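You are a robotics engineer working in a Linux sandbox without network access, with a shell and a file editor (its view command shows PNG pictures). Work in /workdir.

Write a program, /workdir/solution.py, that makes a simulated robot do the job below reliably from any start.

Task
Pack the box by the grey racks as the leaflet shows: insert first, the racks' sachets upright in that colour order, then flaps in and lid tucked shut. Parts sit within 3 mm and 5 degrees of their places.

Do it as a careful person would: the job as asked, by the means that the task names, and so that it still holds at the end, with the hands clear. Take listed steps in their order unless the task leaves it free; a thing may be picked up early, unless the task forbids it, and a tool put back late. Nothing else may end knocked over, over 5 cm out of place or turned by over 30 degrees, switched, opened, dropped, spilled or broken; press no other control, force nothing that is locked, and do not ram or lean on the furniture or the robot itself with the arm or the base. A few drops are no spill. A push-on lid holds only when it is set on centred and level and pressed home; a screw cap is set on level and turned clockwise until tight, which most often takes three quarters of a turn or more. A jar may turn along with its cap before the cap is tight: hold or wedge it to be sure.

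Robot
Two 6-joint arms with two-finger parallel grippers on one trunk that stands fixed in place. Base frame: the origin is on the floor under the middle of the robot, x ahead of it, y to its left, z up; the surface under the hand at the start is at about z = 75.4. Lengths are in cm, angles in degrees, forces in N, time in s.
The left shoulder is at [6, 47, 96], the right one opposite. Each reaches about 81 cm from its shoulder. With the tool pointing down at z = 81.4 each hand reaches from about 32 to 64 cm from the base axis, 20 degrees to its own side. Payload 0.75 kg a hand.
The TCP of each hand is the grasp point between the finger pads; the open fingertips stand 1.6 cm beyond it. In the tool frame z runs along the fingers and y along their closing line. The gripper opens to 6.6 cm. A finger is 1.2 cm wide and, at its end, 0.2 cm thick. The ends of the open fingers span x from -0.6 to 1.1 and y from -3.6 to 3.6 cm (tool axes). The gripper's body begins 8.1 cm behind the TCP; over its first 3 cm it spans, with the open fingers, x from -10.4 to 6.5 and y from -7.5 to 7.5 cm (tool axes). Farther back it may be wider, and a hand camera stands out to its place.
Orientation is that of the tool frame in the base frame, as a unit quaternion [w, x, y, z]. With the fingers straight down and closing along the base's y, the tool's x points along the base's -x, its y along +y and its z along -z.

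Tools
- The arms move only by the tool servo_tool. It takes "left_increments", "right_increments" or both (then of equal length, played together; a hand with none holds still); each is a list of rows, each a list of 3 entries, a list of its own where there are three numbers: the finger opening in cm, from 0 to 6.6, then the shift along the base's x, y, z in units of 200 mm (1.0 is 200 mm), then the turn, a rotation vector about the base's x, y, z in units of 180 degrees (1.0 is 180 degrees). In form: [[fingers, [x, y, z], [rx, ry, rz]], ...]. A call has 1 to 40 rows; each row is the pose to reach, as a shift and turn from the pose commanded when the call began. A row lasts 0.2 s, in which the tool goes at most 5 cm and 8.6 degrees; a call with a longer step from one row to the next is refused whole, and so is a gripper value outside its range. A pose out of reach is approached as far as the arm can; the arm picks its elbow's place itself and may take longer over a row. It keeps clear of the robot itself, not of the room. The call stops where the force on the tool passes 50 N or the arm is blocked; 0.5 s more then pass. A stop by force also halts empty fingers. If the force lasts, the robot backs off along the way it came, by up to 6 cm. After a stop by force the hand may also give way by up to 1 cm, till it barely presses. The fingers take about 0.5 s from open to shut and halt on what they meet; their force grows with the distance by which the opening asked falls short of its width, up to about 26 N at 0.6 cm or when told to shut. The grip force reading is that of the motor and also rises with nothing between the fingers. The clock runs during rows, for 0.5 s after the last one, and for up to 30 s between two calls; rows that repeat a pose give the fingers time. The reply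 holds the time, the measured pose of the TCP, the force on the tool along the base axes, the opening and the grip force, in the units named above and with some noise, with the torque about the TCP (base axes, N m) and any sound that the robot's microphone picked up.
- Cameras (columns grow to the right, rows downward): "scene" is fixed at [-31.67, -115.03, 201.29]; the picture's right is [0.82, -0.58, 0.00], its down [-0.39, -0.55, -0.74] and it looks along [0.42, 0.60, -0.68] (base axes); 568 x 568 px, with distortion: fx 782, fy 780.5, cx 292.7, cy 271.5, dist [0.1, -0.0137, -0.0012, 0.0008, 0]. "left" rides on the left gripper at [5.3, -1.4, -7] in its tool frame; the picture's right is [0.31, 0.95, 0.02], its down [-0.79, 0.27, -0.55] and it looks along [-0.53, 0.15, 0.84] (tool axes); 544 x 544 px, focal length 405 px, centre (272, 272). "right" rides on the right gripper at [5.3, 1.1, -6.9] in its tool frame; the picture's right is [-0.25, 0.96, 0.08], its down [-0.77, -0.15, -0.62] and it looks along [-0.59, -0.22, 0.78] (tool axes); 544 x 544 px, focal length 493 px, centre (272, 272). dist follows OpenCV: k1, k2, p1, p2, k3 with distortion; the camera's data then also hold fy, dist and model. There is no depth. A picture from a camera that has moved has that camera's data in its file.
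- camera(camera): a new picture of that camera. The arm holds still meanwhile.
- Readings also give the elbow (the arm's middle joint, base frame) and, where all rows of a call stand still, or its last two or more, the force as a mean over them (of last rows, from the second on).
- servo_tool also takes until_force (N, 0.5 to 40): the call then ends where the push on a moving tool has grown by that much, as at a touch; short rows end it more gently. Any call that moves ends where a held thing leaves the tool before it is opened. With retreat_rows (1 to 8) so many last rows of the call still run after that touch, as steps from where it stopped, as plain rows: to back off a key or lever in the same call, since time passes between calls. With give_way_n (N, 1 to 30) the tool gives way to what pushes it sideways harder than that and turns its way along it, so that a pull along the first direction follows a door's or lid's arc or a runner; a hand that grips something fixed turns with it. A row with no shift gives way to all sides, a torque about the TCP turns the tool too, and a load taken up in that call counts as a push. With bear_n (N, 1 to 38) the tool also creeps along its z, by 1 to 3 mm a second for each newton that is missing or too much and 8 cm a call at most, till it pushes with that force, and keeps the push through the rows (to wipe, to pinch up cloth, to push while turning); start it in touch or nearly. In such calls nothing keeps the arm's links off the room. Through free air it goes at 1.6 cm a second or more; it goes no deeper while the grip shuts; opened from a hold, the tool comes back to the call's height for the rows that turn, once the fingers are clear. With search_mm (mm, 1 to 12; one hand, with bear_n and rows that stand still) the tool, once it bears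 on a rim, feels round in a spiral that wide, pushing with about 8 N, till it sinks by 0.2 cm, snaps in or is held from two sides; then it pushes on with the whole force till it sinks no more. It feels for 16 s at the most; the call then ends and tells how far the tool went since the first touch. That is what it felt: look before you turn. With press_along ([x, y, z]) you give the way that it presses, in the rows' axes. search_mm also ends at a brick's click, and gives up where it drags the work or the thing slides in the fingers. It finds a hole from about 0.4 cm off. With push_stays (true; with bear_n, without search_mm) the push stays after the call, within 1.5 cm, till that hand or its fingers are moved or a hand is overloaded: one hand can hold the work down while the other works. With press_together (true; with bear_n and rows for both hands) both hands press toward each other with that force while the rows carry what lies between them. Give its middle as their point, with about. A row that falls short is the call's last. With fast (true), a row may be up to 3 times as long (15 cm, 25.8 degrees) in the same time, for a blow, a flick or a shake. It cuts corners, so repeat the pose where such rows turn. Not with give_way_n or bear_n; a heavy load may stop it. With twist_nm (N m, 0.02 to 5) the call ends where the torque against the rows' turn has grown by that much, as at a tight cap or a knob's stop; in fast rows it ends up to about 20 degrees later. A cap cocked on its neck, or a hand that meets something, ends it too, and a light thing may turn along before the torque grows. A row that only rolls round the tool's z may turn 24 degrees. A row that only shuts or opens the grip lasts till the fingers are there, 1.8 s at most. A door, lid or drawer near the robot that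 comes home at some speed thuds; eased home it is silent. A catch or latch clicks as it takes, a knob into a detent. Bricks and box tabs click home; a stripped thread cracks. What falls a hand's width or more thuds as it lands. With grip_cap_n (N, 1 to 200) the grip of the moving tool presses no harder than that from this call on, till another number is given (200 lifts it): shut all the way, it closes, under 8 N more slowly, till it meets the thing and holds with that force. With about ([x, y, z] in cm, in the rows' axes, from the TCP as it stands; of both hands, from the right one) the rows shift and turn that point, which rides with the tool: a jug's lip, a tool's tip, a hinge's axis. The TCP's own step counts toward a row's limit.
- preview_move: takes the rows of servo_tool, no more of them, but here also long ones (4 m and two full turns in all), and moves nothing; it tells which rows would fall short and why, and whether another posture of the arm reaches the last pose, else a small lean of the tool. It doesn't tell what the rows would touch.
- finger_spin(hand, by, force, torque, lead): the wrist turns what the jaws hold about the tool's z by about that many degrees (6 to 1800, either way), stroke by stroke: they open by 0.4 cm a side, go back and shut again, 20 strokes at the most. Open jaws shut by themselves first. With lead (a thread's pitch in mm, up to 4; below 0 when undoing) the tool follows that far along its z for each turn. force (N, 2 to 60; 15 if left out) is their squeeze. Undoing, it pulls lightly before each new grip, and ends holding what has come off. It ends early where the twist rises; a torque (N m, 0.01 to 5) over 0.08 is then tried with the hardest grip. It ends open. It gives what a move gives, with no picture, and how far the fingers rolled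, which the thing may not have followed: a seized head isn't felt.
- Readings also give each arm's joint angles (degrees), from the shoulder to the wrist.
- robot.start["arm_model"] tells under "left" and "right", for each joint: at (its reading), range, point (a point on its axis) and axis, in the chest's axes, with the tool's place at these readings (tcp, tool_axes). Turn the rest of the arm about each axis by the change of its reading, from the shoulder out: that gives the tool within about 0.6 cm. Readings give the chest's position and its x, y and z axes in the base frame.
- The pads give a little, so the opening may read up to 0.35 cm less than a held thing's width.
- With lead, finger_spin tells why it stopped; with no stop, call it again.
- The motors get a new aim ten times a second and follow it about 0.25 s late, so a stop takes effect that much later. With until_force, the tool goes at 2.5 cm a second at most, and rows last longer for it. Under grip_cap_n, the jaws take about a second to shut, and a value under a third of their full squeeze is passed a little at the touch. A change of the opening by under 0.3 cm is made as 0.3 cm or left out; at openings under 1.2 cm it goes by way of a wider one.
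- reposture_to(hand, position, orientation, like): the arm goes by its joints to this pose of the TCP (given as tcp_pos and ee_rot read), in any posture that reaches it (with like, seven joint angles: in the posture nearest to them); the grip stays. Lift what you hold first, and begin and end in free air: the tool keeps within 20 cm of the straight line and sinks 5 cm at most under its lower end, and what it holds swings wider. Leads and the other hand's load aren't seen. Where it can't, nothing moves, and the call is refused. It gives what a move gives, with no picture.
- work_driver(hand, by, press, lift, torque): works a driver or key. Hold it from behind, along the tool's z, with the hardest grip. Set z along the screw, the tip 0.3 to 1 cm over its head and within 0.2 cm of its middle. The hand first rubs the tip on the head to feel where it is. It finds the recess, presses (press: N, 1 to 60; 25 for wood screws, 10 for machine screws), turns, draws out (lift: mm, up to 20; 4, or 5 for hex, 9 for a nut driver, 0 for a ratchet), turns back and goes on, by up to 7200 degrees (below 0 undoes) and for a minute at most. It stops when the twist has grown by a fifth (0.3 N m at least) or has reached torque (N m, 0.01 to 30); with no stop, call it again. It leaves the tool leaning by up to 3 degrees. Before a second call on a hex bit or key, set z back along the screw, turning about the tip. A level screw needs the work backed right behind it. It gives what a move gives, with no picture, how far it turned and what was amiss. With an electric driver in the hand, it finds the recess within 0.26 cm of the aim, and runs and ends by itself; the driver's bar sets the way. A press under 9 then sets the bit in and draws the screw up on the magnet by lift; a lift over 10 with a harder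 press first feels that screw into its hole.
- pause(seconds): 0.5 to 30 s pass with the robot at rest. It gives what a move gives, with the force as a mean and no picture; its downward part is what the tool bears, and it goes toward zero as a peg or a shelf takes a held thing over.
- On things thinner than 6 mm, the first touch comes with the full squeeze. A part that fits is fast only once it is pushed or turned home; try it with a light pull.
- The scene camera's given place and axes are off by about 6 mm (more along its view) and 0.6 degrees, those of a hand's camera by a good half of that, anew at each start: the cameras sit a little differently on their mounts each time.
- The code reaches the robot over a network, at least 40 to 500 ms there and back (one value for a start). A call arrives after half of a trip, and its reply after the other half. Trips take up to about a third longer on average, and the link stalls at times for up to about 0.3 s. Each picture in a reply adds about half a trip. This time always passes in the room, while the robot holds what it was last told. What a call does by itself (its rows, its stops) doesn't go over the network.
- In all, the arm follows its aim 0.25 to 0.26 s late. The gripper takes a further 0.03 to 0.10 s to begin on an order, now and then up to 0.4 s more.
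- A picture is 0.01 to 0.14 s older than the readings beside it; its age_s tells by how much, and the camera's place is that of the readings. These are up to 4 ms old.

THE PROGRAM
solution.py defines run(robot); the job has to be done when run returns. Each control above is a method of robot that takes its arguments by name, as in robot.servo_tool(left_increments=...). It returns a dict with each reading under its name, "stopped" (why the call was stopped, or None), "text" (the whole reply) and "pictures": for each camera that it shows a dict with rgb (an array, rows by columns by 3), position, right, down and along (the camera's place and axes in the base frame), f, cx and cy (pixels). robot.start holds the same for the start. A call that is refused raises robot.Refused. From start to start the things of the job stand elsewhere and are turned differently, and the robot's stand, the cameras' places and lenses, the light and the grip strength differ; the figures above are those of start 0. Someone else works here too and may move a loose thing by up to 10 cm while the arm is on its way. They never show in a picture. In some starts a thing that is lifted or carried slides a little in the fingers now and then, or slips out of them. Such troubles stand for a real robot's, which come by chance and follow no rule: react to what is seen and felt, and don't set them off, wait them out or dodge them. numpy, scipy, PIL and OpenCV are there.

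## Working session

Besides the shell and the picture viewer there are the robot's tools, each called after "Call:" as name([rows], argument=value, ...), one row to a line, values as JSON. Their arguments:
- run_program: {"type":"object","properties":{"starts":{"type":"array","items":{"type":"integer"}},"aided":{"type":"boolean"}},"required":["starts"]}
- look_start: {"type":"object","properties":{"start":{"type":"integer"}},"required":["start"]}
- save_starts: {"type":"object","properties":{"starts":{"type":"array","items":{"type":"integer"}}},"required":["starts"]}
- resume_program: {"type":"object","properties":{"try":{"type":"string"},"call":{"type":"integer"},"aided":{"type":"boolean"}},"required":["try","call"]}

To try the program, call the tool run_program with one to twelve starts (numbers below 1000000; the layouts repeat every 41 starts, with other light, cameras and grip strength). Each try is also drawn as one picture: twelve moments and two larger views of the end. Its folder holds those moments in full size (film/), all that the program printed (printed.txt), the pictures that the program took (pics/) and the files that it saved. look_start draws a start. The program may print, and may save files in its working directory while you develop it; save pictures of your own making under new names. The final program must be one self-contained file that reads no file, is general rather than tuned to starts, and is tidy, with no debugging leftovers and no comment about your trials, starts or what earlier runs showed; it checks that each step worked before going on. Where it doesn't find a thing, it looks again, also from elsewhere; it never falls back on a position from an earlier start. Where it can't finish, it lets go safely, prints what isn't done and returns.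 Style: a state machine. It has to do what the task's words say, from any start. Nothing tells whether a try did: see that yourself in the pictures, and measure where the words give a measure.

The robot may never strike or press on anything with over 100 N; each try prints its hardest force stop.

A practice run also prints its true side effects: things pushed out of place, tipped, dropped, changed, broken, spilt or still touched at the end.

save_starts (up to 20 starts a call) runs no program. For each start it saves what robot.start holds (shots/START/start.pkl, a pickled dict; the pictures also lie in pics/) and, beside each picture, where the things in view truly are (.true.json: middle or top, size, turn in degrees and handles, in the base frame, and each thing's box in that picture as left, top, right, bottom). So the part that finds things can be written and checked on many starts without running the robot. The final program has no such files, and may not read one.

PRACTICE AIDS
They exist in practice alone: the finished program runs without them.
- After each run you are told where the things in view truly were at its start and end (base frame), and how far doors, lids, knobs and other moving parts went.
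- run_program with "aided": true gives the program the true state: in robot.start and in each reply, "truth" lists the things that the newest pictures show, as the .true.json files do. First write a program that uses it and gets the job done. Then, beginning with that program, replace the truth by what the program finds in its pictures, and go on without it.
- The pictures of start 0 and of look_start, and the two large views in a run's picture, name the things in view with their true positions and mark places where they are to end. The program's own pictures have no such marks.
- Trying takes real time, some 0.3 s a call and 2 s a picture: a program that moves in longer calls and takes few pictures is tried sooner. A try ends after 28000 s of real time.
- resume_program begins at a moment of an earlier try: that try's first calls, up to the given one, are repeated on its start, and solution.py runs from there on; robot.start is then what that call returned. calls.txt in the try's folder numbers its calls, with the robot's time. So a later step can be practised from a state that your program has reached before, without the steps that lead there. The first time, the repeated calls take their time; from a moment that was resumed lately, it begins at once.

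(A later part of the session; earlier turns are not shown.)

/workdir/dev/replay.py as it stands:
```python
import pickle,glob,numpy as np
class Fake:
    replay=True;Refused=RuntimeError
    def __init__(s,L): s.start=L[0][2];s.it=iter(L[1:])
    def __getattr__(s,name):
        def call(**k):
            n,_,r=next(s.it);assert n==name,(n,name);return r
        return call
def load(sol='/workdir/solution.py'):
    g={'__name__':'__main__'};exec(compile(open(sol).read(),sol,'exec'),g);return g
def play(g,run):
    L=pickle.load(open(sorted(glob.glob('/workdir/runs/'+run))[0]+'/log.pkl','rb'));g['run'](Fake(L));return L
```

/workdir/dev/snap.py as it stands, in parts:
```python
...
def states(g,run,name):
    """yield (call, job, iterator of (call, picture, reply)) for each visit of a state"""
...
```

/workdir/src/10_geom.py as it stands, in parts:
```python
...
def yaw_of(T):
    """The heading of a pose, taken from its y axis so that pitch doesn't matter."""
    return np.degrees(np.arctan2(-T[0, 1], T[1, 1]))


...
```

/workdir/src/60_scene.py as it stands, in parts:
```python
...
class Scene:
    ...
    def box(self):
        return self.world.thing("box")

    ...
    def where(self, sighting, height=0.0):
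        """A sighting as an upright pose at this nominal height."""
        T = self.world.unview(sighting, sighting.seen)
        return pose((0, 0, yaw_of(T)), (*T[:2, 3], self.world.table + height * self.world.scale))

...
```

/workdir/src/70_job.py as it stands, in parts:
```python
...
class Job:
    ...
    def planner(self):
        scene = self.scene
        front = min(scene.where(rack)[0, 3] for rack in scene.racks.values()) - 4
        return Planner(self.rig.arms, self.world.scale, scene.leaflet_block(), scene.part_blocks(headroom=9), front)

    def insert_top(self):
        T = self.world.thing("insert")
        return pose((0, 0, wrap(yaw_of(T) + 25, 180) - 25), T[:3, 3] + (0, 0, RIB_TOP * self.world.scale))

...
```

```bash
cd /workdir && cat src/50_plan.py src/60_scene.py
```

```text
# ---------------------------------------------------------------- keeping clear
# What moves is a set of balls (x, y, z, radius); what stands is a list of rounded blocks.

FINGER_BALLS = np.array([[0.27, 0.2, 1.2, 0.5], [0.1, 0.5, 0, 0.9], [0, 0.9, -1.8, 1.5], [0, 1.5, -4.5, 2.2]])
BODY_BALLS = np.array([[0, 5.5, -9.5, 2.4], [0, -5.5, -9.5, 2.4], [0, 2, -9.3, 2.8], [0, -2, -9.3, 2.8],
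                       [5.8, 0, -8.2, 2.9], [0, 0, -13.5, 4], [0, 0, -19, 4.5], [-5, 0, -12, 2.8], [-8.2, 0, -10.8, 3.1]])
PITCHES = range(20, 60, 5)
TUCK_OPENING = 4.6


def block(T, low, high, radius=0.0):
    return inv(T @ shift(*np.add(low, high) / 2)), np.subtract(high, low) / 2, radius


def placed(T, balls):
    return np.column_stack([apply(T, balls[:, :3]), balls[:, 3]])


def balls_at(points, radius=0.0):
    return np.insert(points, 3, radius, axis=1)


def hand_balls(opening):
    fingers = FINGER_BALLS + [0, opening / 2, 0, 0]
    return np.vstack([BODY_BALLS, fingers, fingers * [1, -1, 1, 1]])


def clearance(balls, blocks):
    """The least distance from the balls to the blocks; leading axes of balls stand for separate cases."""
    least = np.full(balls.shape[:-2], np.inf)
    for to_block, half, radius in blocks:
        out = np.abs(apply(to_block, balls[..., :3])) - half
        distance = norm(np.maximum(out, 0)) + np.minimum(out.max(-1), 0) - radius
        least = np.minimum(least, (distance - balls[..., 3]).min(-1))
    return least


def lack(value, wanted):
    return np.maximum(wanted - value, 0) ** 2


def scaled(T, scale):
    return moved(T, (scale - 1) * T[:3, 3])


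def tips_at(T, yaw, pitch, depth=0.0):
    """The tool pose that puts the middle of the fingertips this far below T's origin."""
    return T @ shift(z=-depth) @ pointing(yaw, pitch) @ shift(*-FINGERTIPS)


def finger_depth(thickness, pitch):
    """How deep the middle of the fingertips lies below the level at which a finger has grown so thick."""
    return (thickness - 0.23) / 0.43 * np.cos(np.radians(pitch + 11.5)) - 0.49 * np.sin(np.radians(pitch))


def between(A, B, step=1.5):
    by, turn = gap(A, B)
    count = int(max(norm(by) / step, norm(turn) / (5 * step))) + 1
    return [moved(A, part * by, part * turn) for part in np.arange(1, count + 1) / count]


def along(poses, step=1.5):
    return [T for A, B in zip(poses, poses[1:]) for T in between(A, B, step)]


def lid_block(box, scale, angle=LID_OPEN):
    return block(box @ scaled(lid_pose(angle), scale), scale * np.array([-11.8, -7, -0.8]), scale * np.array([0, 7, 0.1]))


def box_balls(scale):
    rim = np.vstack([lattice([-BOX_X, BOX_X], np.linspace(-7, 7, 7), 2), lattice(np.linspace(-4, 4.5, 5), [-7, 7], 2),
                     lattice(np.linspace(-4, 4.5, 5), [-8.2, 8.2], 8.7)])
    lid = apply(lid_pose(LID_OPEN), lattice([-4, -7, -10.2], np.linspace(-7, 7, 5), 0))
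    return balls_at(scale * np.vstack([rim, lid]))


def wall_grip(box, scale, hand):
    """The tool pose that pinches the box's front wall."""
    return tips_at(box @ shift(-5.15 * scale, SIDE[hand], BOX_Z * scale), -90 * SIDE[hand], 20, 2.0)


class Closing:
    """The tool poses for closing a box. Places are nominal and in the box's axes."""

    RIGHT_TURN = rot_x(25) @ pointing(-15, 35)
    FLANK = (1.2, -1.15, -0.55)

    def __init__(self, box, scale):
        self.box, self.scale = box, scale
        self.line = np.clip(3 - box[1, 3], -1, 3)    # along which the two hands work against each other

    def touch(self, place, turn, point):
        """The tool pose with this turn that puts a point of the tool at the place."""
        return self.box @ shift(*self.scale * np.array(place)) @ turn @ inv(shift(*point))

    def straddle(self, hand, place, opening, lean, pitch):
        """One finger behind the other, the near one at the place, the hand leaning toward the robot."""
        turn = rot_y(-lean) @ pointing(-90 * SIDE[hand], pitch)
        return self.touch(place, turn, (0.76, -SIDE[hand] * opening / 2, 1.6))

    def flap(self, hand, y, z):
        """Shut fingertips by the flap on the hand's own side."""
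        if hand == "left":
            return self.straddle(hand, (-2.6, y + np.clip(z - 7.1, 0, 0.7), z), 0, 15, 30)
        return self.touch((-3, -y, z), self.RIGHT_TURN, (0.76, 0, 1.6))

    def flap_sweep(self, hand):
        return [self.flap(hand, y, z) for y, z in ((9.8, 7.9), (7.2, 8.0), (6.3, 7.8), (5.8, 7.2), (5.7, 6.4))]

    def hook(self, angle, radius=7.0, y=6.9):
        """The open left hand, its far finger behind the side edge of the lid at this angle."""
        turn = pointing(-90 - np.clip(yaw_of(self.box) - 5, 0, 20), 42)
        return self.touch(apply(lid_pose(angle), [-radius, y, 0]), turn, (0, 3.3, -1))

    def drawing(self, opening, lean, z=6.7, y=5.8):
        """The left hand's near finger on its flap and the far one behind the lid."""
        return self.straddle("left", (-1.4, y, z), opening, lean, 20)

    def over_lid(self, y, z):
        return self.touch((-1.5, -y, z), self.RIGHT_TURN, FINGERTIPS)

    def astride(self, x, z, lean, opening=TUCK_OPENING, aside=0.0):
        """The right hand's near finger before the tuck flap and the far one over the lid."""
        return self.straddle("right", (x, self.line - 1.2 - aside, z), opening, lean, 38)

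    def backstop(self, yaw, behind, aside=0.0, above=0.0):
        """The left hand's shut fingers, their flank by the lid's hinge."""
        return self.touch(LID_HINGE + (behind, self.line + aside, above), pointing(yaw, 40), self.FLANK)

    def extremes(self):
        return {"left": [self.hook(127), self.backstop(-95, 2)],
                "right": [self.flap("right", 10, 11), self.astride(-7.4, 13, 9), self.astride(-4.8, 6.6, 0)]}


class Planner:
    """Chooses where the box should stand, how it gets there and how steeply each part is held."""

    def __init__(self, arms, scale, leaflet, standing, front):
        self.arms, self.scale, self.leaflet, self.front = arms, scale, leaflet, front
        self.standing = standing + [leaflet]

    def strain(self, hand, poses, blocks):
        """How badly these tool poses lack reach or room."""
        reach = min(self.arms[hand].slack_in_reach(T) for T in poses)
        room = clearance(np.vstack([placed(T, BODY_BALLS) for T in poses]), blocks)
        return 3 * lack(reach, 2.5) + 100 * lack(reach, 0.8) + 2 * lack(room, 2.0)

    def pitch_for(self, hand, source, target, box):
        """The best pitch for taking a part from source to target, and its cost."""
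        blocks = [self.leaflet, lid_block(box, self.scale)]
        costs = [self.strain(hand, [tips_at(T, 0, pitch, depth) for T in (source, target) for depth in (1, -9)], blocks)
                 + ((pitch - 20) / 18) ** 2 for pitch in PITCHES]
        return PITCHES[np.argmin(costs)], min(costs)

    def backstop_yaw(self, box):
        """The more the fingers come from behind, the less the box can wedge them upward."""
        closing, best = Closing(box, self.scale), min(-108, -90 - yaw_of(box))
        return min(np.arange(best, -65, 4), key=lambda yaw: ((yaw - best) / 40) ** 2
                   + self.strain("left", [closing.backstop(yaw, 4)], [self.leaflet]))

    def slide(self, box, goal, hands):
        """The hand and the poses by which the box is best slid to the goal, and the cost."""
        by, turn = gap(box, goal)
        outline, options = box_balls(self.scale), []
        wanted = min(1.5, clearance(placed(box, outline), self.standing))
        for x, y, part in itertools.product((0.5, 0, 1), (0.5, 0, 1), (0.5, 0, 1)):
            route = [box, moved(box, by * [x, y, 0], part * turn), goal]
            way = along(route, 2)
            room = clearance(np.array([placed(T, outline) for T in way]), self.standing).min()
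            options.append((3 * lack(room, wanted) + 0.02 * len(way), route, way))
            if room >= wanted:
                break
        cost, route, way = min(options, key=lambda option: option[0])
        strain, _, hand = min((self.strain(hand, [wall_grip(T, self.scale, hand) for T in [box @ shift(z=5)] + way],
                                           [self.leaflet]), -SIDE[hand] * box[1, 3], hand) for hand in hands)
        return hand, route[1:], cost + strain

    def work_cost(self, box, moves):
        """How awkward the job is with the box here; moves lists (hand, source, target in the box)."""
        costs = [self.pitch_for(hand, source, box @ target, box)[1] for hand, source, target in moves]
        closing = sum(self.strain(hand, poses, [self.leaflet]) for hand, poses in Closing(box, self.scale).extremes().items())
        return max(costs, default=0) + 0.1 * sum(costs) + 0.5 * closing

    def standing_cost(self, outlines):
        return (2 * lack(clearance(outlines, self.standing), 1.8) + 0.2 * lack(clearance(outlines, [self.leaflet]), 4)
                + 0.5 * lack(outlines[..., 0].min(-1), self.front))

    def place_for(self, box, moves, hands, gain):
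        """The hand and the route that bring the box to a good place, or None if that doesn't gain so much."""
        spots, rough = lattice(np.arange(28, 58), np.arange(-16, 25), box[2, 3]), []
        for yaw in range(-60, 76, 5):
            cost = self.standing_cost(placed(rot_z(yaw), box_balls(self.scale)) + balls_at(spots)[:, None])
            cost += (yaw / 35) ** 2 + 0.03 * norm(spots - box[:3, 3])
            slacks = [self.arms[hand].span - norm(spots - self.arms[hand].shoulder + apply(
                tips_at(rot_z(yaw) @ target, 0, 35, -9), self.arms[hand].wrist)) for hand, _, target in moves]
            guess = cost + 0.4 * lack(np.min(slacks, axis=0, initial=9), 4.5)
            rough += [(guess[i], cost[i], pose((0, 0, yaw), spots[i])) for i in np.argsort(guess)[[0, 1, 3, 6, 10, 16, 25]]]
        least = self.standing_cost(placed(box, box_balls(self.scale))) + (yaw_of(box) / 35) ** 2
        least, best = least + self.work_cost(box, moves) - gain, None
        for _, cost, goal in sorted(rough, key=lambda item: item[0])[:70]:
            if cost < least:
                cost += self.work_cost(goal, moves)
            if cost < least:
                hand, route, more = self.slide(box, goal, hands)
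                if cost + more < least:
                    least, best = cost + more, (hand, route)
        return best


# ---------------------------------------------------------------- the scene

@dataclass
class Sighting:
    """A pose as a camera saw it, so that it gains from all that is learnt of the arm later."""
    hand: str
    joints: np.ndarray
    seen: np.ndarray


@dataclass(eq=False)
class Sachet:
    hand: str
    hue: float
    sighting: Sighting
    rack_slot: int
    colour: str = None
    slot: int = None
    status: str = "racked"        # then "held" and "packed", or "lost"
    offset: tuple = (0.0, 0.0)    # of its top edge from where it belongs, along and across the slot
    retaken: int = 0


OCTAHEDRON = 1.25 * np.vstack([np.eye(3), -np.eye(3)])


class Scene:
    """Knows where everything is, looks at it and takes the hands safely past it."""

    def __init__(self, rig):
        self.rig, self.world = rig, rig.world
        self.racks, self.sachets, self.known = {}, [], set()
        self.leaflet = self.insert_in_box = None
        self.loads = {hand: np.zeros((0, 4)) for hand in HANDS}
        self.shapes = {"box": EMPTY_BOX, "insert": INSERT}
        self.lid = LID_OPEN

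    @property
    def box(self):
        return self.world.thing("box")

    def in_box(self, T):
        return self.box @ scaled(T, self.world.scale)

    def where(self, sighting, height=0.0):
        """A sighting as an upright pose at this nominal height."""
        T = self.world.unview(sighting, sighting.seen)
        return pose((0, 0, yaw_of(T)), (*T[:2, 3], self.world.table + height * self.world.scale))

    def top_of(self, sachet):
        return self.where(sachet.sighting, RACK_FLOOR + SACHET_HEIGHT)

    def leaflet_foot(self):
        """The leaflet's pose and its own scale, which follows from its standing on the table."""
        eye, T = self.world.camera(self.leaflet)[:3, 3], self.world.unview(self.leaflet, self.leaflet.seen)
        stretch = (eye[2] - self.world.table) / (eye[2] - T[2, 3])
        return pose((0, 0, yaw_of(T)), eye + stretch * (T[:3, 3] - eye)), stretch * self.world.scale

    # -- what is in the way

    def leaflet_block(self):
        foot, scale = self.leaflet_foot()
        return block(foot @ rot_y(LEAFLET_LEAN), (0, -LEAFLET_Y * scale, 0), (4, LEAFLET_Y * scale, LEAFLET_TOP * scale))

    def part_blocks(self, headroom=0.0):
        """The racks and the parts that stand outside the box."""
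        blocks = [block(self.where(rack), (-4, -7.8, 0), (4, 7.8, 3)) for rack in self.racks.values()]
        blocks += [block(self.top_of(sachet), (-4.7, -0.3, -6), (4.7, 0.3, headroom))
                   for sachet in self.sachets if sachet.status == "racked"]
        if "insert" in self.known:
            blocks.append(block(self.world.thing("insert"), (-5, -6.8, 0), (5, 6.8, 2.8 + headroom)))
        return blocks

    def hand_blocks(self, hand):
        return [block(shift(*ball[:3]), (0, 0, 0), (0, 0, 0), ball[3] + 1)
                for ball in placed(self.world.hand(hand), self.balls(hand))]

    def obstacles(self, hand):
        scale, table = self.world.scale, block(shift(z=self.world.table), (0, -90, -9), (90, 90, 0))
        blocks = self.part_blocks() + self.hand_blocks(OTHER[hand]) + [table]
        if self.leaflet:
            blocks.append(self.leaflet_block())
        if "box" in self.known:
            blocks += [block(self.box, scale * np.array([-5.3, -8.2, 0]), scale * np.array([5.3, 8.2, 8.8])),
                       lid_block(self.box, scale, self.lid)]
        else:
            blocks.append(block(shift(z=self.world.table), (28, -20, 0), (70, 25, 18)))
        return blocks

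    def balls(self, hand):
        return np.vstack([hand_balls(self.rig.arms[hand].width), self.loads[hand]])

    def travel(self, hand, goal, *then, **how):
        """Take a hand to the goal by the clearest of several ways, then straight through further poses."""
        self.rig.bend_wrist(hand)
        here, arm, balls, blocks = self.world.hand(hand), self.rig.arms[hand], self.balls(hand), self.obstacles(hand)
        pitch = -np.degrees(np.arcsin((here[2, 0] + goal[2, 0]) / 2))
        yaw = np.mean([wrap(yaw_of(T) + 50 * SIDE[hand]) for T in (here, goal)]) - 50 * SIDE[hand]
        middle = shift(*(here[:3, 3] + goal[:3, 3]) / 2) @ pointing(yaw, pitch)
        routes = [[middle, goal]]
        for rise, back in itertools.product((0, 4, 9, 15), (0, 6, 12)):
            top = max(here[2, 3], goal[2, 3]) + rise
            routes.append([moved(T, (x, 0, top - T[2, 3])) for T, x in ((here, 0), (middle, -back), (goal, 0))] + [goal])

        def cost(route):
            way = along([here] + route)
            room = clearance(np.array([placed(T, balls) for T in way]), blocks)
            return lack(room, 1.6).sum() + 0.03 * len(way) + 10 * lack(min(map(arm.slack_in_reach, way)), 0.7)

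        for route in sorted(routes, key=cost)[:4]:
            swept = np.vstack([placed(T, balls) for T in along([here] + route)])
            if clearance(swept, self.hand_blocks(OTHER[hand])) > -1.5 and self.rig.path(hand, route, 16) is not None:
                if cost(route) > 3: note('  TIGHT travel', hand, float(cost(route)))  #D
                return self.rig.move(hand, *route, *then, **how)
        raise Trouble(f"the {hand} hand finds no way")

    def park(self, hand):
        y = self.where(self.racks[hand])[1, 3] + SIDE[hand] * 8
        self.travel(hand, shift(25, y, 104) @ pointing(0, 0), opening=None if len(self.loads[hand]) else 6.6)

    # -- looking

    def aimed(self, hand, target, distance, heading, pitch):
        """The tool pose whose camera sees the target between the fingers, along this heading."""
        mount, midline = self.rig.arms[hand].mount, lattice(0.9, 0, np.arange(1.6, -3, -0.1))
        eye, (_, down, ahead) = mount[:3, 3], apply(inv(mount), midline).T
        ray = unit(midline[np.argmax(down > -0.13 * ahead)] - eye)
        x, y, _ = apply(pointing(0, pitch), ray)
        turn = pointing(heading - np.degrees(np.arctan2(y, x)), pitch)
        return shift(*target - apply(turn, eye + distance * ray)) @ turn

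    def face(self, hand, target, views, avoid=()):
        """Take the first of the views (distance, heading, pitch) that has room and is within reach."""
        blocks, arm = self.obstacles(hand) + list(avoid), self.rig.arms[hand]
        poses = [self.aimed(hand, target, *view) for view in views]
        costs = [lack(clearance(placed(T, hand_balls(6.6)), blocks), 2) + lack(arm.slack_in_reach(T), 2) + 0.02 * i
                 for i, T in enumerate(poses)]
        for i in np.argsort(costs):
            joints = self.world.joints_for(hand, poses[i], arm.joints) if costs[i] < 2.5 else None
            if joints is not None and abs(joints[Arm.WRIST_BEND]) > 14:
                return self.travel(hand, poses[i], opening=6.6)
        raise Trouble(f"the {hand} hand has no room for a view")

    def look(self, hand):
        return self.past_other_hand(self.rig.look(hand))

    def past_other_hand(self, picture):
        other = OTHER[picture.hand]
        balls = placed(inv(self.world.camera(picture)) @ self.world.hand(other), hand_balls(self.rig.arms[other].width))
        return picture.without(*(ball[:3] + ball[3] * OCTAHEDRON for ball in balls if ball[2] > 2 * ball[3]))

    def spot(self, name, picture, reach=0.0, turn=40):
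        """Learn a thing's place from a picture, searching within reach if it has moved. Gives the shape that fits."""
        world, shape = self.world, self.shapes[name]
        if name == "box" and name in self.known:
            if world.measure(name, picture, shape, 0.74 if reach else 0.6):
                return shape
            if self.lid == LID_OPEN and world.measure(name, picture, BARE_BOX, 0.74):
                return BARE_BOX
        if not reach:
            return None
        fit, quality = search_shape(picture, shape, world.view(picture, world.thing(name)),
                                    (reach, reach, 0, 0, 0, turn), PAST_INSERT if name == "insert" else None)
        note('  search', name, float(quality))  #D
        if quality < 0.66:
            return None
        if name not in self.known or not world.measure(name, picture, shape, fit.support - 0.06, (3, 2, 1.2), fit.pose):
            world.put(name, world.unview(picture, fit.pose), 3)
            if name in self.known and not world.measure(name, picture, shape, 0.66, (3, 2, 1.2), fit.pose):
                return None
        return shape

    def locate(self, name, hand, distance=27, heading=0, pitch=-5):
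        """Look at the box or the insert until it is where it was expected, in the middle of the picture."""
        height, misses = 7 if name == "box" else 1.5, 0
        for _ in range(6):
            before = self.world.thing(name)
            aside = [(0, 0), (0, 0), (0, 8), (0, -8), (-8, 0), (8, 0)][misses]
            views = itertools.product(distance + 7 * bool(misses) + np.array([0, 4, -3, 8]),
                                      heading - SIDE[hand] * np.array([0, 25, 50]), pitch + np.array([0, 10, 20, 30]))
            self.face(hand, before[:3, 3] + (*aside, height), views)
            if not self.spot(name, self.look(hand), 12):
                misses += 1
            elif norm(gap(before, self.world.thing(name))[0]) < 2.5 and not misses:
                return self.world.thing(name)
            else:
                misses = 0
        raise Trouble(f"the {name} can't be seen")

    def find_rack(self, hand, guess, slots=range(5)):
        """Look round a guess for a rack with sachets in these slots, until it is seen whole between the fingers."""
        for x, y in ((0, 0), (0, 9), (0, -9), (8, 0), (-7, 0), (7, 10), (7, -10)):
            place, spans = np.array([guess[0] + x, guess[1] + y, self.world.table]), (15, 12, 0, 0, 0, 45)
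            self.travel(hand, shift(*place + (-12, 0, 31)) @ pointing(0, -8), opening=6.6)
            for looks in range(4):
                picture = self.look(hand)
                if "box" in self.known:
                    picture.cover(apply(self.world.view(picture, self.box), BARE_BOX.points))
                seen, quality = search_rack(picture, self.world.view(picture, shift(*place)), spans, slots)
                before, place = place, self.where(Sighting(hand, picture.joints, seen))[:3, 3]
                note('  rack', hand, float(quality), place)  #D
                if quality < 0.55 or norm(place[:2] - guess[:2]) > 22:
                    break
                if looks and quality > 0.68 and norm(place - before) < 1.6:
                    self.racks[hand] = Sighting(hand, picture.joints, seen)
                    return place
                spans = (6, 7, 0, 0, 0, 45)
                self.face(hand, place + (0, 0, 4), itertools.product((34, 38), (0, -SIDE[hand] * 20), (-8, 4, 16)))
        raise Trouble(f"the {hand} rack can't be found")

    def find(self, name, hands, guess):
        """Search for the box or the insert round a guess until two pictures agree."""
        world, turn = self.world, 180 if name == "box" else 90
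        for aside, hand in itertools.product(((0, 0), (-6, 0), (6, 0), (0, 8), (0, -8)), hands):
            world.put(name, shift(*guess + (*aside, 0)), 3)
            self.park(OTHER[hand])
            for distance in (36, 30, 33):
                before = world.thing(name)
                views = itertools.product((distance, distance + 5), (0, -SIDE[hand] * 30), (-5, 8, 20))
                self.face(hand, before[:3, 3] + (0, 0, 5 if name == "box" else 1), views)
                if not self.spot(name, self.look(hand), 12, turn):
                    break
                by, turned = gap(before, world.thing(name))
                if distance != 36 and norm(by) < 2 and abs(wrap(turned[2], 2 * turn)) < 8:
                    self.known.add(name)
                    return hand
        raise Trouble(f"the {name} can't be found")

    def rack_views(self, hand, slots=range(5)):
        """The sachets that one view of a rack after the other shows, at a slant so that their faces are seen."""
        for heading, pitch in ((55, 5), (70, 12), (40, 15)):
            rack = self.where(self.racks[hand])
            views = itertools.product((29, 33), yaw_of(rack) + SIDE[hand] * heading * np.array([-1, -0.7, 1]), [pitch])
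            self.face(hand, rack[:3, 3] + (0, 0, 4), views)
            picture, found = self.look(hand), []
            seen, quality = search_rack(picture, self.world.view(picture, rack), (1.8, 1.2, 0, 0, 0, 5), slots)
            note('  rack', hand, float(quality), difference(self.world.view(picture, rack), seen))  #D
            if quality < 0.5:
                continue
            self.racks[hand] = Sighting(hand, picture.joints, seen)
            for slot, out in enumerate((0.5, 0, 0, 0, -0.5)):
                seat, spans = seen @ rack_seat(slot) @ shift(y=out), (2.7, 1.1 + abs(out), 0, 0, 0, 8)
                T, quality = max((search_sachet(picture, hue, seat, spans) for hue in HUES.values()), key=lambda m: m[1])
                hue, _ = hue_at(picture, apply(T, SACHET_BORDER))
                note('  sachet', hand, slot, float(quality), float(hue)); mark(picture, T)  #D
                if quality > 0.25:
                    found.append(Sachet(hand, hue, Sighting(hand, picture.joints, T), slot))
            yield found

    def find_sachets(self, hand):
        for found in self.rack_views(hand):
            if len(found) == 5:
                return found
        raise Trouble(f"the {hand} rack doesn't show five sachets")

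    def find_in_rack(self, wanted):
        """Look over a rack anew, in case it or its sachets have moved. Tells whether the wanted sachet is in it."""
        hand = wanted.hand
        sachets = [s for s in self.sachets if s.hand == hand and s.status == "racked" and s is not wanted] + [wanted]
        slots = [sachet.rack_slot for sachet in sachets]
        with suppress(Trouble):
            self.find_rack(hand, self.where(self.racks[hand])[:3, 3], slots)
        for found in self.rack_views(hand, slots):
            for sachet in sachets:
                alike = [seen for seen in found if same_colour(seen.hue, sachet.hue)]
                if alike:
                    seen = min(alike, key=lambda seen: abs(seen.rack_slot - sachet.rack_slot))
                    found.remove(seen)
                    sachet.sighting, sachet.rack_slot = seen.sighting, seen.rack_slot
            if alike:
                return True
        return False

    def view_leaflet(self, foot, point, heading, pitch):
        views = [(distance, heading, pitch) for distance in (38, 34, 42)]
        self.face("right", apply(foot, on_leaflet(point * [0.8, 1] - [0, 5])), views)
        return self.look("right")

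    def read_leaflet(self):
        """The colour order, from the icons in the corners of the leaflet's steps 3 to 7."""
        icons = np.array([[(1 - step % 4) * LEAFLET_CELL + 1.15, LEAFLET_ROWS[step // 4] - 1] for step in range(2, 7)])
        window, world = lattice(np.arange(-0.9, 1, 0.07), np.arange(-0.9, 1, 0.07), 0)[:, :2], self.world
        guess = shift(*self.where(self.racks["right"])[:3, 3] + (10, -10, 0))
        for aside, heading, pitch in ((0, 0, 35), (5, -10, 40), (-5, 10, 30), (0, -20, 35), (10, 0, 42), (-10, 0, 28)):
            picture, hues = self.view_leaflet(guess @ shift(y=aside), icons.mean(0), heading, pitch), {}
            fit, quality = search_shape(picture, LEAFLET, world.view(picture, guess), (7, 12, 3, 0, 0, 12), PAST_LEAFLET)
            note('  leaflet', float(quality)); mark(picture, fit.pose, LEAFLET)  #D
            if quality < 0.62:
                continue
            self.leaflet = Sighting("right", picture.joints, fit.pose)
            for looks_left in (3, 2, 1, 0):
                for i, icon in enumerate(icons):
                    points = apply(fit.pose, on_leaflet(icon + window))
                    if fit.support > 0.62 and picture.shows(picture.project(points)).all():
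                        hues.setdefault(i, icon_hue(picture, points))
                hidden = [icon for i, icon in enumerate(icons) if i not in hues]
                if not hidden or not looks_left:
                    break
                picture = self.view_leaflet(self.leaflet_foot()[0], hidden[0], heading, pitch)
                expected = world.view(picture, world.unview(self.leaflet, self.leaflet.seen))
                fit, _ = search_shape(picture, LEAFLET, expected, (0, 3, 3, 0, 0, 0), tries=3)
                note('  leaflet again', float(fit.support)); mark(picture, fit.pose, LEAFLET)  #D
            if not hidden:
                hues = [hues[i] for i in range(5)]
                order = name_colours(hues, 1)
                note('  icons', np.array(hues))  #D
                if all(same_colour(hue, HUES[name]) for hue, name in zip(hues, order)):
                    return order
        raise Trouble("the leaflet can't be read")
```

```bash
cd /workdir && awk '/^def (side_edges|top_edge|search_sachet|sachet_tone|tone)/{p=1} /^def /{if($0!~/def (side_edges|top_edge|search_sachet|sachet_tone|tone)/)p=0} p' src/30_vision.py; grep -n "^def \|^class \|^[A-Z_, ]* =" src/30_vision.py | cut -c1-150; cat dev/an34.py; cat dev/an32.py
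```

```text
def search_sachet(picture, hue, T, spans):
    """A sachet's pose near T and how clear it is, from the upper half of its coloured border."""
    sides = [(lattice(np.linspace(-4.4, 4.4, 23), 0, 0), (1, 0, 0), (0, 0, 1))]
    sides += [(lattice(end * SACHET_X, 0, -np.arange(0.3, 3.2, 0.3)), (0, 0, 1), (end, 0, 0)) for end in (1, -1)]
    tint, spans = picture.tint(hue), np.array(spans, float)
    for step, turn_step, margin in ((0.3, 4, 0.3), (0.08, 1, 0.14)):
        inner, outer = [], []
        for points, along, out in sides:
            across = unit(np.cross(along, points - inv(T)[:3, 3]))
            across *= np.sign(across @ out)[:, None]
            inner.append(points - margin * np.array(out))
            outer.append(points + margin * (np.array(out) + across * (1 - across @ out)[:, None]))
        image = cv2.GaussianBlur(tint, (0, 0), 0.3 * margin * picture.focal / norm(T[:3, 3]))
        score = patch_score(picture, [(image, np.vstack(inner), 1), (image, np.vstack(outer), -0.8)])
        changes, scores = scan(score, T, spans, step, turn_step)
        T, spans = nudged(T, changes[0]), np.minimum(spans, [0.32] * 3 + [3] * 3)
    return T, scores[0]


def top_edge(picture, hue, T):
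    """How far to the side of T a sachet's top edge lies, seen edge-on from above, and how clear it is."""
    image = cv2.GaussianBlur(picture.tint(hue), (0, 0), 0.05 * picture.focal / norm(T[:3, 3]))
    xs = np.linspace(-3.6, 4.2, 40)
    score = patch_score(picture, [(image, lattice(xs, [-0.06, 0.06], -0.2), 1), (image, lattice(xs, [-0.3, 0.3], -0.2), -0.7)])
    changes, scores = scan(score, T @ shift(y=-0.6), (0, 1.25, 0, 0, 0, 3), 0.02, 1)
    return changes[0][1] - 0.6, scores[0]


def side_edges(picture, hue, T):
    """How far along its length from T a sachet lies, by the upper part of its two ends, and how clear that is."""
    image = picture.tone(hue, T)
    inner, outer = (lattice(np.outer([1, -1], SACHET_X + side * np.array([0.05, 0.1, 0.15])).ravel(), 0,
                            np.linspace(-1, -0.25, 10)) for side in (-1, 1))
    changes, scores = scan(patch_score(picture, [(image, inner, 1), (image, outer, -1)]), T, (0.55, 0, 0, 0, 0, 0), 0.02, 1)
    return changes[0][0], scores[0]


4:class Picture:
114:def ramp(x, zero, one):
118:def same_colour(hue, other):
122:def hue_tolerance(hue):
128:class Fit:
136:def nudged(T, change):
140:def difference(A, B):
146:def fit_shape(picture, shape, expected, cov, widths=(8, 5, 3, 2, 1.2), start=None, darker=False):
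157:        J = (np.array(slopes) * normal).sum(-1).T / 1e-3
170:def spread(*sigmas):
174:def camera_on_hand(picture, given, opening):
189:def scan(score, T, spans, step, turn_step):
200:def line_score(picture, shape, unseen):
214:def search_shape(picture, shape, T, spans, past=None, tries=12):
230:def edge_support(picture, shape, T, width=2.0):
240:def patch_score(picture, probes):
251:def search_rack(picture, T, spans, slots=range(5)):
263:def search_sachet(picture, hue, T, spans):
282:def fit_sachet(picture, hue, expected, cov, start):
289:def top_edge(picture, hue, T):
298:def side_edges(picture, hue, T):
307:def hue_at(picture, points):
315:def name_colours(hues, each):
322:def icon_hue(picture, points):
from an33 import *
def sep(picture,hue,T,zs,gam,ws):
    image=picture.tone(hue,T);own=np.percentile(picture.at(image,picture.project(apply(T,SACHET_BORDER))),75);image=np.minimum(image/(own+1e-3),1)**gam;out=[]
    for end in (1,-1):
        inner,outer=(lattice(end*(SACHET_X+side*np.array(ws)),0,zs) for side in (-1,1))
        ch,sc=scan(patch_score(picture,[(image,inner,1),(image,outer,-1)]),T,(0.56,0,0,0,0,0),0.02,1);out.append((ch[0][0],sc[0]))
    return np.array(out)
PS=[pic(d['p']) for d in D];L=np.array([d['hand']=='left' for d in D]);tr=np.array([d['true'][0]/d['k'] for d in D])
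for zs,gam,ws in ((np.linspace(-1,-.25,10),1,[.05,.1,.15]),(np.linspace(-1,-.25,10),.5,[.05,.1,.15]),(np.linspace(-.6,-.1,8),.5,[.05,.1,.15]),(np.linspace(-1.5,-.1,15),.5,[.05,.1,.15]),(np.linspace(-1,-.1,10),.35,[.05,.1,.15]),(np.linspace(-1,-.1,10),.5,[.04,.08,.12,.16,.2])):
    R=np.array([sep(p,d['hue'],d['box']@d['seat']@shift(y=d['across']),zs,gam,ws) for p,d in zip(PS,D)]);e=R[:,:,0].mean(1)-tr;q=R[:,:,1].min(1);wd=R[:,0,0]-R[:,1,0];ok=(q>.15)&(abs(wd)<.4)
    print(zs[[0,-1]],gam,ok.sum(),'L %.3f %.3f R %.3f %.3f all %.3f'%(e[ok&L].mean(),e[ok&L].std(),e[ok&~L].mean(),e[ok&~L].std(),e[ok].std()),'width %.2f %.2f'%(wd[ok].mean(),wd[ok].std()),'worst',np.sort(abs(e[ok]))[-3:])
for i in np.flatnonzero(~ok|(abs(tr)>.22)): print(D[i]['run'],D[i]['slot'],D[i]['hand'][0],R[i].ravel(),tr[i].round(2))
from snap import *
g=load();globals().update({k:v for k,v in g.items() if not k.startswith('__')})
D=[]
for run in sys.argv[1:]:
  for c,job,pics in states(g,run,'check_sachet'):
    try:
        sc,w,sa=job.scene,job.world,job.sachet;w.loosen('box',.1)
        i,p0,r=next(pics);b0=job.box_in(p0);job.sight_ribs(p0,b0)
        i,p,r=next(pics);box=job.box_in(p)
    except (Trouble,StopIteration): continue
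    t=g['_true_sachets']().get(sa.slot)
    if t is None or not 3<t[2]<3.6: continue
    B,k,_=g['_true_box']();tt=min(g['true_things']('sachet'),key=lambda s:norm(apply(inv(B),s['centre'])-[t[0],(4.5-sa.slot)*RIB_PITCH*k,t[2]]))
    seat=scaled(inv(sc.box)@job.seat(sa),1/w.scale);across,edge=top_edge(p0,sa.hue,b0@seat)
    st=lambda p:dict(rgb=p.rgb.astype(np.float16),free=p.free,focal=p.focal,centre=p.centre)
    D.append(dict(run=run,i=i,slot=sa.slot,hand=sa.hand,hue=sa.hue,p=st(p),p0=st(p0),b0=b0,box=box,kal=w.view(p,sc.box),seat=seat,across=across,true=t,corners=apply(inv(B),tt['corners'])/k,k=k))
pickle.dump(D,open('/workdir/out/ends.pkl','wb'));print(len(D))
```

```bash
cd /workdir && cat dev/rec.py; cat dev/snap.py; cat dev/plantest.py
```

```text
# ---- development recorder
import pickle as _pickle, traceback as _tb, time as _time
class _Rec:
    def __init__(s, robot):
        s._r = robot; s.start = robot.start; s.Refused = robot.Refused; s.log = [('start', {}, robot.start)]; s.lines = []; s.t = 0
    def __getattr__(s, name):
        def call(**kw):
            try: r = getattr(s._r, name)(**kw)
            except s.Refused as e:
                s.log.append((name, kw, {'refused': str(e)})); note('REFUSED', e); raise
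            s.log.append((name, kw, r)); s.t = r.get('time_s', s.t)
            if r.get('stopped'): note('STOPPED', r['stopped'])
            odd = [l for l in r.get('text', '').split('\n') if not l.startswith(('left_', 'right_', 'time_s', 'chest', 'taken', 'left joints', 'right joints', 'truth'))]
            if odd: note('TEXT', *odd)
            return r
        return call
_REC = None
def note(*a):
    with np.printoptions(precision=2, suppress=True, linewidth=200):
        _REC.lines.append('[%d %.0fs] ' % (len(_REC.log) - 1, _REC.t) + ' '.join('%.2f' % x if isinstance(x, float) else str(x) for x in a))
def true_things(name, r=None):
    r = r or next(r for _, _, r in _REC.log[::-1] if r.get('truth'))
    return [t for t in r.get('truth', []) if t['name'].endswith(name)]
_measure = World.measure
def _m(self, name, picture, *a, **k):
    f = _measure(self, name, picture, *a, **k)
    note('  measure', name, picture.hand, *((float(f.support), f.count, f.change) if f else ('FAIL',)), '->', self.x[self.part[name]], 'z', float(self.table), 'k %.3f' % self.scale)
    if f: mark(picture, f.pose, a[0])
    return f
World.measure = _m
import io as _io, base64 as _b64, zlib as _zl
_c = [[x, 0, z] for x, z in ((-SACHET_X, 0), (SACHET_X, 0), (SACHET_X, -5.9), (-SACHET_X, -5.9))]
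_SACH = Shape([[_c[i], _c[(i + 1) % 4]] for i in range(4)], step=.3)
def mark(picture, T, shape=_SACH):
    r = next(r for _, k, r in _REC.log[::-1] if k.get('camera') == picture.hand)
    r.setdefault('marks', []).append(picture.outline(shape, T)[1])
def compare(job, name, T):
    rs = [r for _, _, r in _REC.log[::-1] if r.get('truth')]
    if not rs: return
    b = next(t for r in rs for t in true_things('variety box', r)); k = b['size'][0] / 14
    B = pose((0, 0, b['yaw'] + 90), b['centre']) @ shift(z=-3.3 * k)
    mine = apply(inv(job.scene.box), T[:3, 3]); c = [apply(inv(B), t['centre']) for t in true_things(name, rs[0])]
    note('  CMP', name, 'mine', mine, 'true-mine', min(c, key=lambda c: norm(c - mine)) - mine if c else None)
def _last(name):
    return next((t for _, _, r in _REC.log[::-1] if r.get('truth') for t in true_things(name, r)), None)
def _true_box():
    b = _last('variety box')
    if b: k = b['size'][0] / 14; return pose((0, 0, b['yaw'] + 90), b['centre']) @ shift(z=-3.3 * k), k, b
def _true_sachets():
    B, k, b = _true_box(); out = {}; iy = apply(inv(B), _last('insert')['centre'])[1]
    for t in true_things('sachet'):
        c = apply(inv(B), t['corners']); m = apply(inv(B), t['centre']); i = int(round(4.5 - m[1] / RIB_PITCH / k))
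        if 0 <= i < 10 and abs(m[0]) < 2 and m[2] >= out.get(i, [0] * 3)[2]:
            out[i] = m[0], m[1] - iy - (4.5 - i) * RIB_PITCH * k, m[2], np.degrees(np.arctan(np.linalg.lstsq(np.c_[c[:, [2, 0]], np.ones(4)], c[:, 1], rcond=None)[0][0])) if np.abs(c[:, 2] - m[2]).min() > 2.3 else np.nan
    return out
def sachets(job):
    if _true_box(): note('  SACHETS', ' '.join('%d(%.2f %.2f %.0f)' % (i, s[0], s[1], s[3]) for i, s in sorted(_true_sachets().items())), 'ins', apply(inv(_true_box()[0]), _last('insert')['centre']))
def trace(job, tag):
    if not _true_box(): return
    b = _true_box()[2]; s = job.sachet; T = _true_sachets()
    if job.grip is not None: job._g = job.grip
    note('  TRACE', tag, 'ctl', difference(job.seat(s), job.world.hand(job.hand) @ job._g)[:3], 'roll %.0f' % np.degrees(job.world.hand(job.hand)[2, 1]), 'true', np.array(T.get(s.slot, ())), 'prev', np.array(T.get(s.slot - 1, [0] * 4))[[1, 3]], b['centre'], b['yaw'], b['tilt'])
def hang(job):
    if not _true_box(): return
    B, k, _ = _true_box(); M = inv(job.scene.box) @ job.held()
    a = min((apply(inv(B @ M), t['corners'] + [t['centre']]) for t in true_things('sachet')), key=lambda a: norm(a[4] + [0, 0, 3]))
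    note('  HANG', a[4] + [0, 0, 2.95 * k], 'bot', a[a[:, 2] < -4.4, 1], 'top', a[a[:, 2] > -1.4, 1])
_TOP = Shape([[_c[0], _c[1]]], step=1.2)
def top_note(job, s, *q):
    t = _true_sachets().get(s.slot, [np.nan] * 4) if _true_box() else [np.nan] * 4
    note('  TOP', s.slot, np.array(s.offset), 'q', np.array(q), 'true', np.array(t), 'ins', job.scene.insert_in_box[:2, 3])
def tell(job, hand):
    if not _true_box(): return
    B, k, b = _true_box(); w = job.rig.arms[hand].width / 2; now = lambda n: (_last(n) or {}).get('now')
    note('  TELL', hand[0], apply(inv(B) @ job.world.hand(hand), [.76, -SIDE[hand] * w, 1.6]) / k, 'lid', now('lid'), 'b', 100 - now('tuck flap'), 'w', 2 * w, 'G', _REC.log[-1][2][hand + '_grip_force'], 'lean %.0f' % np.degrees(SIDE[hand] * np.arctan2(*(inv(B) @ job.world.hand(hand))[[2, 0], 1] * [1, SIDE[hand]])), b['centre'], b['yaw'], b['tilt'], _REC.log[-1][2].get('heard') or '', 'flaps', now('left dust flap'), now('right dust flap'))
def truly(job):
    if _true_box(): note('  TRUE lid', _last('lid')['now'], 'b', 100 - _last('tuck flap')['now'])
def _safe(f):
    def g(*a, **k):
        try: f(*a, **k)
        except Exception as e: _REC.lines.append('[0 0s] DEVERR %s %r' % (f.__name__, e))
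    return g
for _n in 'note mark compare sachets trace hang top_note tell truly'.split(): globals()[_n] = _safe(globals()[_n])
class _P(_pickle.Pickler):
    def persistent_id(s, o):
        if o is _REC: return '_REC'
        for n in ('EMPTY_BOX', 'OPEN_BOX', 'BOX_AND_LID', 'BOX_BODY', 'INSERT'):
            if o is globals()[n]: return n
        if isinstance(o, type) and globals().get(o.__name__) is o and o is not Rotation: return o.__name__
class _U(_pickle.Unpickler):
    def persistent_load(s, n): return globals()[n]
_SNAPS = {}
def snapshot(job, state):
    f = _io.BytesIO(); _P(f).dump(job); _SNAPS[len(_REC.log) - 1] = (state, f.getvalue())
    if state != 'next_step': note('==', state, *([job.sachet.slot, job.sachet.hand] if job.sachet else []))
_RESUME = None
def _resume(robot):
    job = _U(_io.BytesIO(_zl.decompress(_b64.b64decode(_RESUME[1])))).load(); job.run(_RESUME[0])
_run = _resume if _RESUME else run
def run(robot):
    global _REC
    _REC = _Rec(robot); t0 = _time.time(); c0 = _time.process_time()
    try: _run(_REC)
    except BaseException:
        note(_tb.format_exc()); print(_tb.format_exc()[-300:])
    finally:
        note('real', _time.time() - t0, 'cpu', _time.process_time() - c0)
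        if not getattr(robot, 'replay', False) is True:
            _pickle.dump(_REC.log, open('log.pkl', 'wb')); _pickle.dump(_SNAPS, open('snaps.pkl', 'wb')); open('notes.txt', 'w').write('\n'.join(_REC.lines) + '\n')
import sys,io,pickle,glob,numpy as np
sys.path.insert(0,'/workdir/dev')
from replay import load
np.set_printoptions(precision=2,suppress=True,linewidth=200)
class F:
    Refused=RuntimeError
    def __init__(s,L): s.start=L[0][2]
    def camera(s,camera): return s.reply
def states(g,run,name):
    """yield (call, job, iterator of (call, picture, reply)) for each visit of a state"""
    d=sorted(glob.glob('/workdir/runs/'+run))[0];L=pickle.load(open(d+'/log.pkl','rb'));S=pickle.load(open(d+'/snaps.pkl','rb'));ks=sorted(S)
    for c,e in zip(ks,ks[1:]+[len(L)-1]):
        if S[c][0]!=name: continue
        f=F(L);g['_REC']=g['_Rec'](f);job=g['_U'](io.BytesIO(S[c][1])).load()
        def pics():
            for i in range(c+1,e+1):
                n,k,r=L[i]
                if n=='servo_tool' and 'refused' not in r:
                    for h,a in job.rig.arms.items():
                        b=a.joints;a.read(r);job.world.hand_went(h,np.abs(a.joints-b).max())
                elif n=='camera': f.reply=r;yield i,job.scene.look(k['camera']),r
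        yield c,job,pics()
exec(open('/workdir/dev/lib.py').read())
from multiprocessing import Pool
import time
ORDER=['orange','yellow','green','red','purple']
def one(s):
    t0=time.time();T=truth(s);S=T['sachets']
    if len(S)<10: return None
    st=start(s);arms={h:Arm(st,h) for h in HANDS};b=T['box'];k=b['size'][0]/14;z=b['centre'][2]-3.3*k
    B=pose((0,0,b['yaw']+90),b['centre'][:2]+[z]);I=pose((0,0,wrap(T['insert']['yaw']+90+20,180)-20),T['insert']['centre'][:2]+[z])
    stand=[block(I,[-5,-6.8,0],[5,6.8,12])];moves=[('left',I@shift(z=2.7),shift(z=2.8))];used=set();R=[]
    for h,g in zip(HANDS,(S[:5],S[5:])):
        c=np.array([t['centre'] for t in g]);d=np.median(-np.diff(c,axis=0),0);Rk=pose((0,0,np.degrees(np.arctan2(-d[0],d[1]))),[*c.mean(0)[:2],z]);R.append(Rk)
        l=apply(inv(Rk),c);stand.append(block(Rk,[l[:,0].min()-4.7,-7.8*k,0],[l[:,0].max()+4.7,7.8*k,16]))
        for t,p in zip(g,l):
            slot=2*ORDER.index(NAME[t['name'].split()[0]]);slot+=slot in used;used.add(slot)
            moves.append((h,Rk@shift(p[0],p[1],6.7*k),scaled(box_seat(slot),k)))
    lf=T.get('leaflet') or (survey(s)[2]['leaflet'] if s in SURVEYED else None)
    Lf,kl=(pose((0,0,lf['yaw']+90),lf['centre'][:2]+[z])@shift(-lf['size'][1]/2),lf['size'][0]/42.4) if lf else (shift(*(R[1][:3,3]+[9,-11,0])),1)
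    leaf=block(Lf@rot_y(15),[0,-21.2*kl,0],[4,21.2*kl,30.6*kl])
    P=Planner(arms,k,leaf,stand,min(r[0,3] for r in R)-4)
    r=P.place_for(B,moves,HANDS,1);G=r[1][-1] if r else B
    pc=[P.pitch_for(h,a,G@t,G) for h,a,t in moves]
    sl=min(arms[h].slack_in_reach(tips_at(G@t,0,p[0],-9)) for (h,a,t),p in zip(moves,pc))
    return '%d (%.0f %.0f %.0f)>(%.0f %.0f %.0f) %s p%d c%.1f sl%.1f room%.1f slide%.1f'%(s,*B[:2,3],yaw_of(B),*G[:2,3],yaw_of(G),r and r[0][0],max(p[0] for p in pc),max(p[1] for p in pc),sl,clearance(placed(G,box_balls(k)),P.standing),P.slide(B,G,HANDS)[2] if r else 0)
print(*filter(None,Pool(2).map(one,range(40))),sep='\n')
```

```bash
cd /workdir && grep -v "settle\|  sachet\|TEXT" runs/056_start138/notes.txt | sed -n 12,60p | cut -c1-190; cat > dev/an36.py <<'E'
from snap import *
g=load();globals().update({k:v for k,v in g.items() if not k.startswith('__')})
for c,job,pics in states(g,sys.argv[1],'place_box'):
    sc=job.scene;k=job.world.scale;P=job.planner()
    print('box',sc.box[:2,3],yaw_of(sc.box),'ins',job.insert_top()[:2,3],yaw_of(job.insert_top()),[ (sc.where(r)[:2,3],yaw_of(sc.where(r))) for r in sc.racks.values()],P.front)
    break
E
cd dev && python3 an36.py 056_start138
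```

```text
[23 27s]   leaflet again 0.86
[23 27s]   icons [ 16.61  44.9  114.1  354.61 275.59]
[26 33s]   search box 0.84
[28 36s]   search box 0.80
[30 39s]   measure box right 0.81 385 [ 0.04  0.12 -0.12  0.78  2.14 -0.19] -> [ 49.73  -8.18 -25.11] z 75.25 k 1.000
[32 42s]   measure box right 0.84 372 [-0.3   0.46 -0.07 -0.59  1.21  0.05] -> [ 49.58  -7.59 -22.73] z 75.70 k 0.984
[35 48s]   measure box left 0.87 411 [-0.44  1.06  0.17  3.01 -0.14 -1.81] -> [ 49.27  -7.32 -22.37] z 75.71 k 0.984
[37 52s]   measure box left 0.85 373 [ 0.1   0.23  0.09  0.01 -0.23  0.13] -> [ 49.27  -7.18 -22.18] z 75.70 k 0.988
[41 59s]   search insert 0.84
[43 62s]   search insert 0.82
[45 65s]   rack left 0.74 [ 0.  0. -0. -0.  0. -0.]
[47 69s]   rack right 0.79 [-0.6  0.   0.   0.   0.   5. ]
[47 69s] ['orange', 'yellow', 'green', 'red', 'purple'] ['ol', 'or', 'yl', 'yr', 'gl', 'gr', 'rl', 'rl', 'pr', 'pr']
[47 69s] == place_box
[47 69s]   plan right [41. -1.] -0.00
[50 78s]   measure box right 0.81 407 [-0.01 -0.02  0.02  0.07  0.06 -0.04] -> [ 49.29  -7.18 -22.15] z 75.67 k 0.988
[52 81s]   measure box right 0.88 155 [-0.14  0.08 -0.02  0.12  0.11 -0.01] -> [ 49.33  -7.16 -21.99] z 75.65 k 0.988
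[61 97s]   measure box right 0.85 450 [-0.    0.2   0.03 -0.22 -0.02 -0.17] -> [40.99 -0.78 -0.2 ] z 75.65 k 0.988
[62 101s] == take_insert
[64 104s]   search insert 0.81
[64 104s]   measure insert left 0.85 581 [-0.01  0.09  0.13  0.14 -0.03  0.07] -> [54.72 10.32  7.08] z 75.72 k 0.988
[64 104s]   TIGHT travel left 59.47
[66 106s]   measure insert left 0.88 407 [ 0.04  0.01  0.01 -0.02 -0.09 -0.16] -> [54.73 10.33  7.  ] z 75.72 k 0.988
[71 114s]   width 5.58 5.56 pitch 20
[72 116s] == set_insert
[74 121s]   measure box right FAIL -> [41.02 -0.83 -0.28] z 75.72 k 0.988
[74 121s]   measure box right FAIL -> [41.02 -0.83 -0.28] z 75.72 k 0.988
[74 121s]   search box 0.78
[74 121s]   measure box right FAIL -> [41.02 -0.83 -0.28] z 75.72 k 0.988
[74 121s]   measure box right 0.85 311 [ 0.01  0.04  0.04  0.03  0.04 -0.06] -> [41.88 -1.4  -8.89] z 75.73 k 0.988
[74 121s]   TIGHT travel left 23.82
[77 128s]   held left 0.82 [ 0.01  0.03  0.03 -0.1  -0.36 -0.12]
[77 128s]   measure box left FAIL -> [41.88 -1.4  -8.89] z 75.73 k 0.988
[77 128s]   measure box left FAIL -> [41.88 -1.4  -8.89] z 75.73 k 0.988
[78 128s]   held right 0.88 [-0.   -0.01 -0.02  0.27  0.24 -0.  ]
[78 128s]   measure box right FAIL -> [41.88 -1.4  -8.89] z 75.73 k 0.988
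[78 128s]   measure box right FAIL -> [41.88 -1.4  -8.89] z 75.73 k 0.988
[78 128s]   CMP insert mine [ 0.12  0.09 10.78] true-mine [ 2.7   0.01 -0.01]
[80 129s]   held left 0.82 [ 0.    0.01  0.02 -0.32 -0.27 -0.01]
[80 129s]   measure box left FAIL -> [41.88 -1.4  -8.89] z 75.73 k 0.988
[80 129s]   measure box left FAIL -> [41.88 -1.4  -8.89] z 75.73 k 0.988
[81 129s]   held right 0.87 [-0.   -0.01  0.02  0.18  0.35 -0.17]
[81 129s]   measure box right FAIL -> [41.88 -1.4  -8.89] z 75.73 k 0.988
[81 129s]   measure box right FAIL -> [41.88 -1.4  -8.89] z 75.73 k 0.988
[81 129s]   CMP insert mine [-0.   -0.03  8.84] true-mine [ 2.7  -0.06  0.03]
[88 141s] STOPPED stopped in row 7 (left hand): the force on the tool passed its limit at 50 N (the readings are from after the stop); the commanded pose is now the measured one
[88 141s] TROUBLE the left hand was stopped: stopped in row 7 (left hand): the force on the tool passed its limit at 50 N (the readings are from after the stop); the commanded pose is now th
[88 141s] == recover
[93 152s]   measure box right FAIL -> [41.88 -1.4  -8.89] z 75.73 k 0.988
box [49.27 -7.18] -22.184060006622804 ins [54.71 10.31] 7.09588270872672 [(array([40.9 ,  8.78]), np.float64(22.687165169191573)), (array([ 41.97, -34.09]), np.float64(-6.034475447687285))] 36.89540992803555
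```

```bash
cd /workdir && ls runs/056_start138 runs/056_start138/film | head -40; ls shots/15/pics 2>/dev/null
```

```text
runs/056_start138:
calls.txt
film
film.png
log.pkl
notes.txt
pics
printed.txt
snaps.pkl
solution.py

runs/056_start138/film:
00_0s.png
01_17s.png
02_39s.png
03_59s.png
04_81s.png
05_97s.png
06_126s.png
07_152s.png
08_183s.png
09_217s.png
10_256s.png
11_289s.png
000_left.json
000_left.png
000_left.true.json
000_right.json
000_right.png
000_right.true.json
000_scene.json
000_scene.png
000_scene.true.json
```

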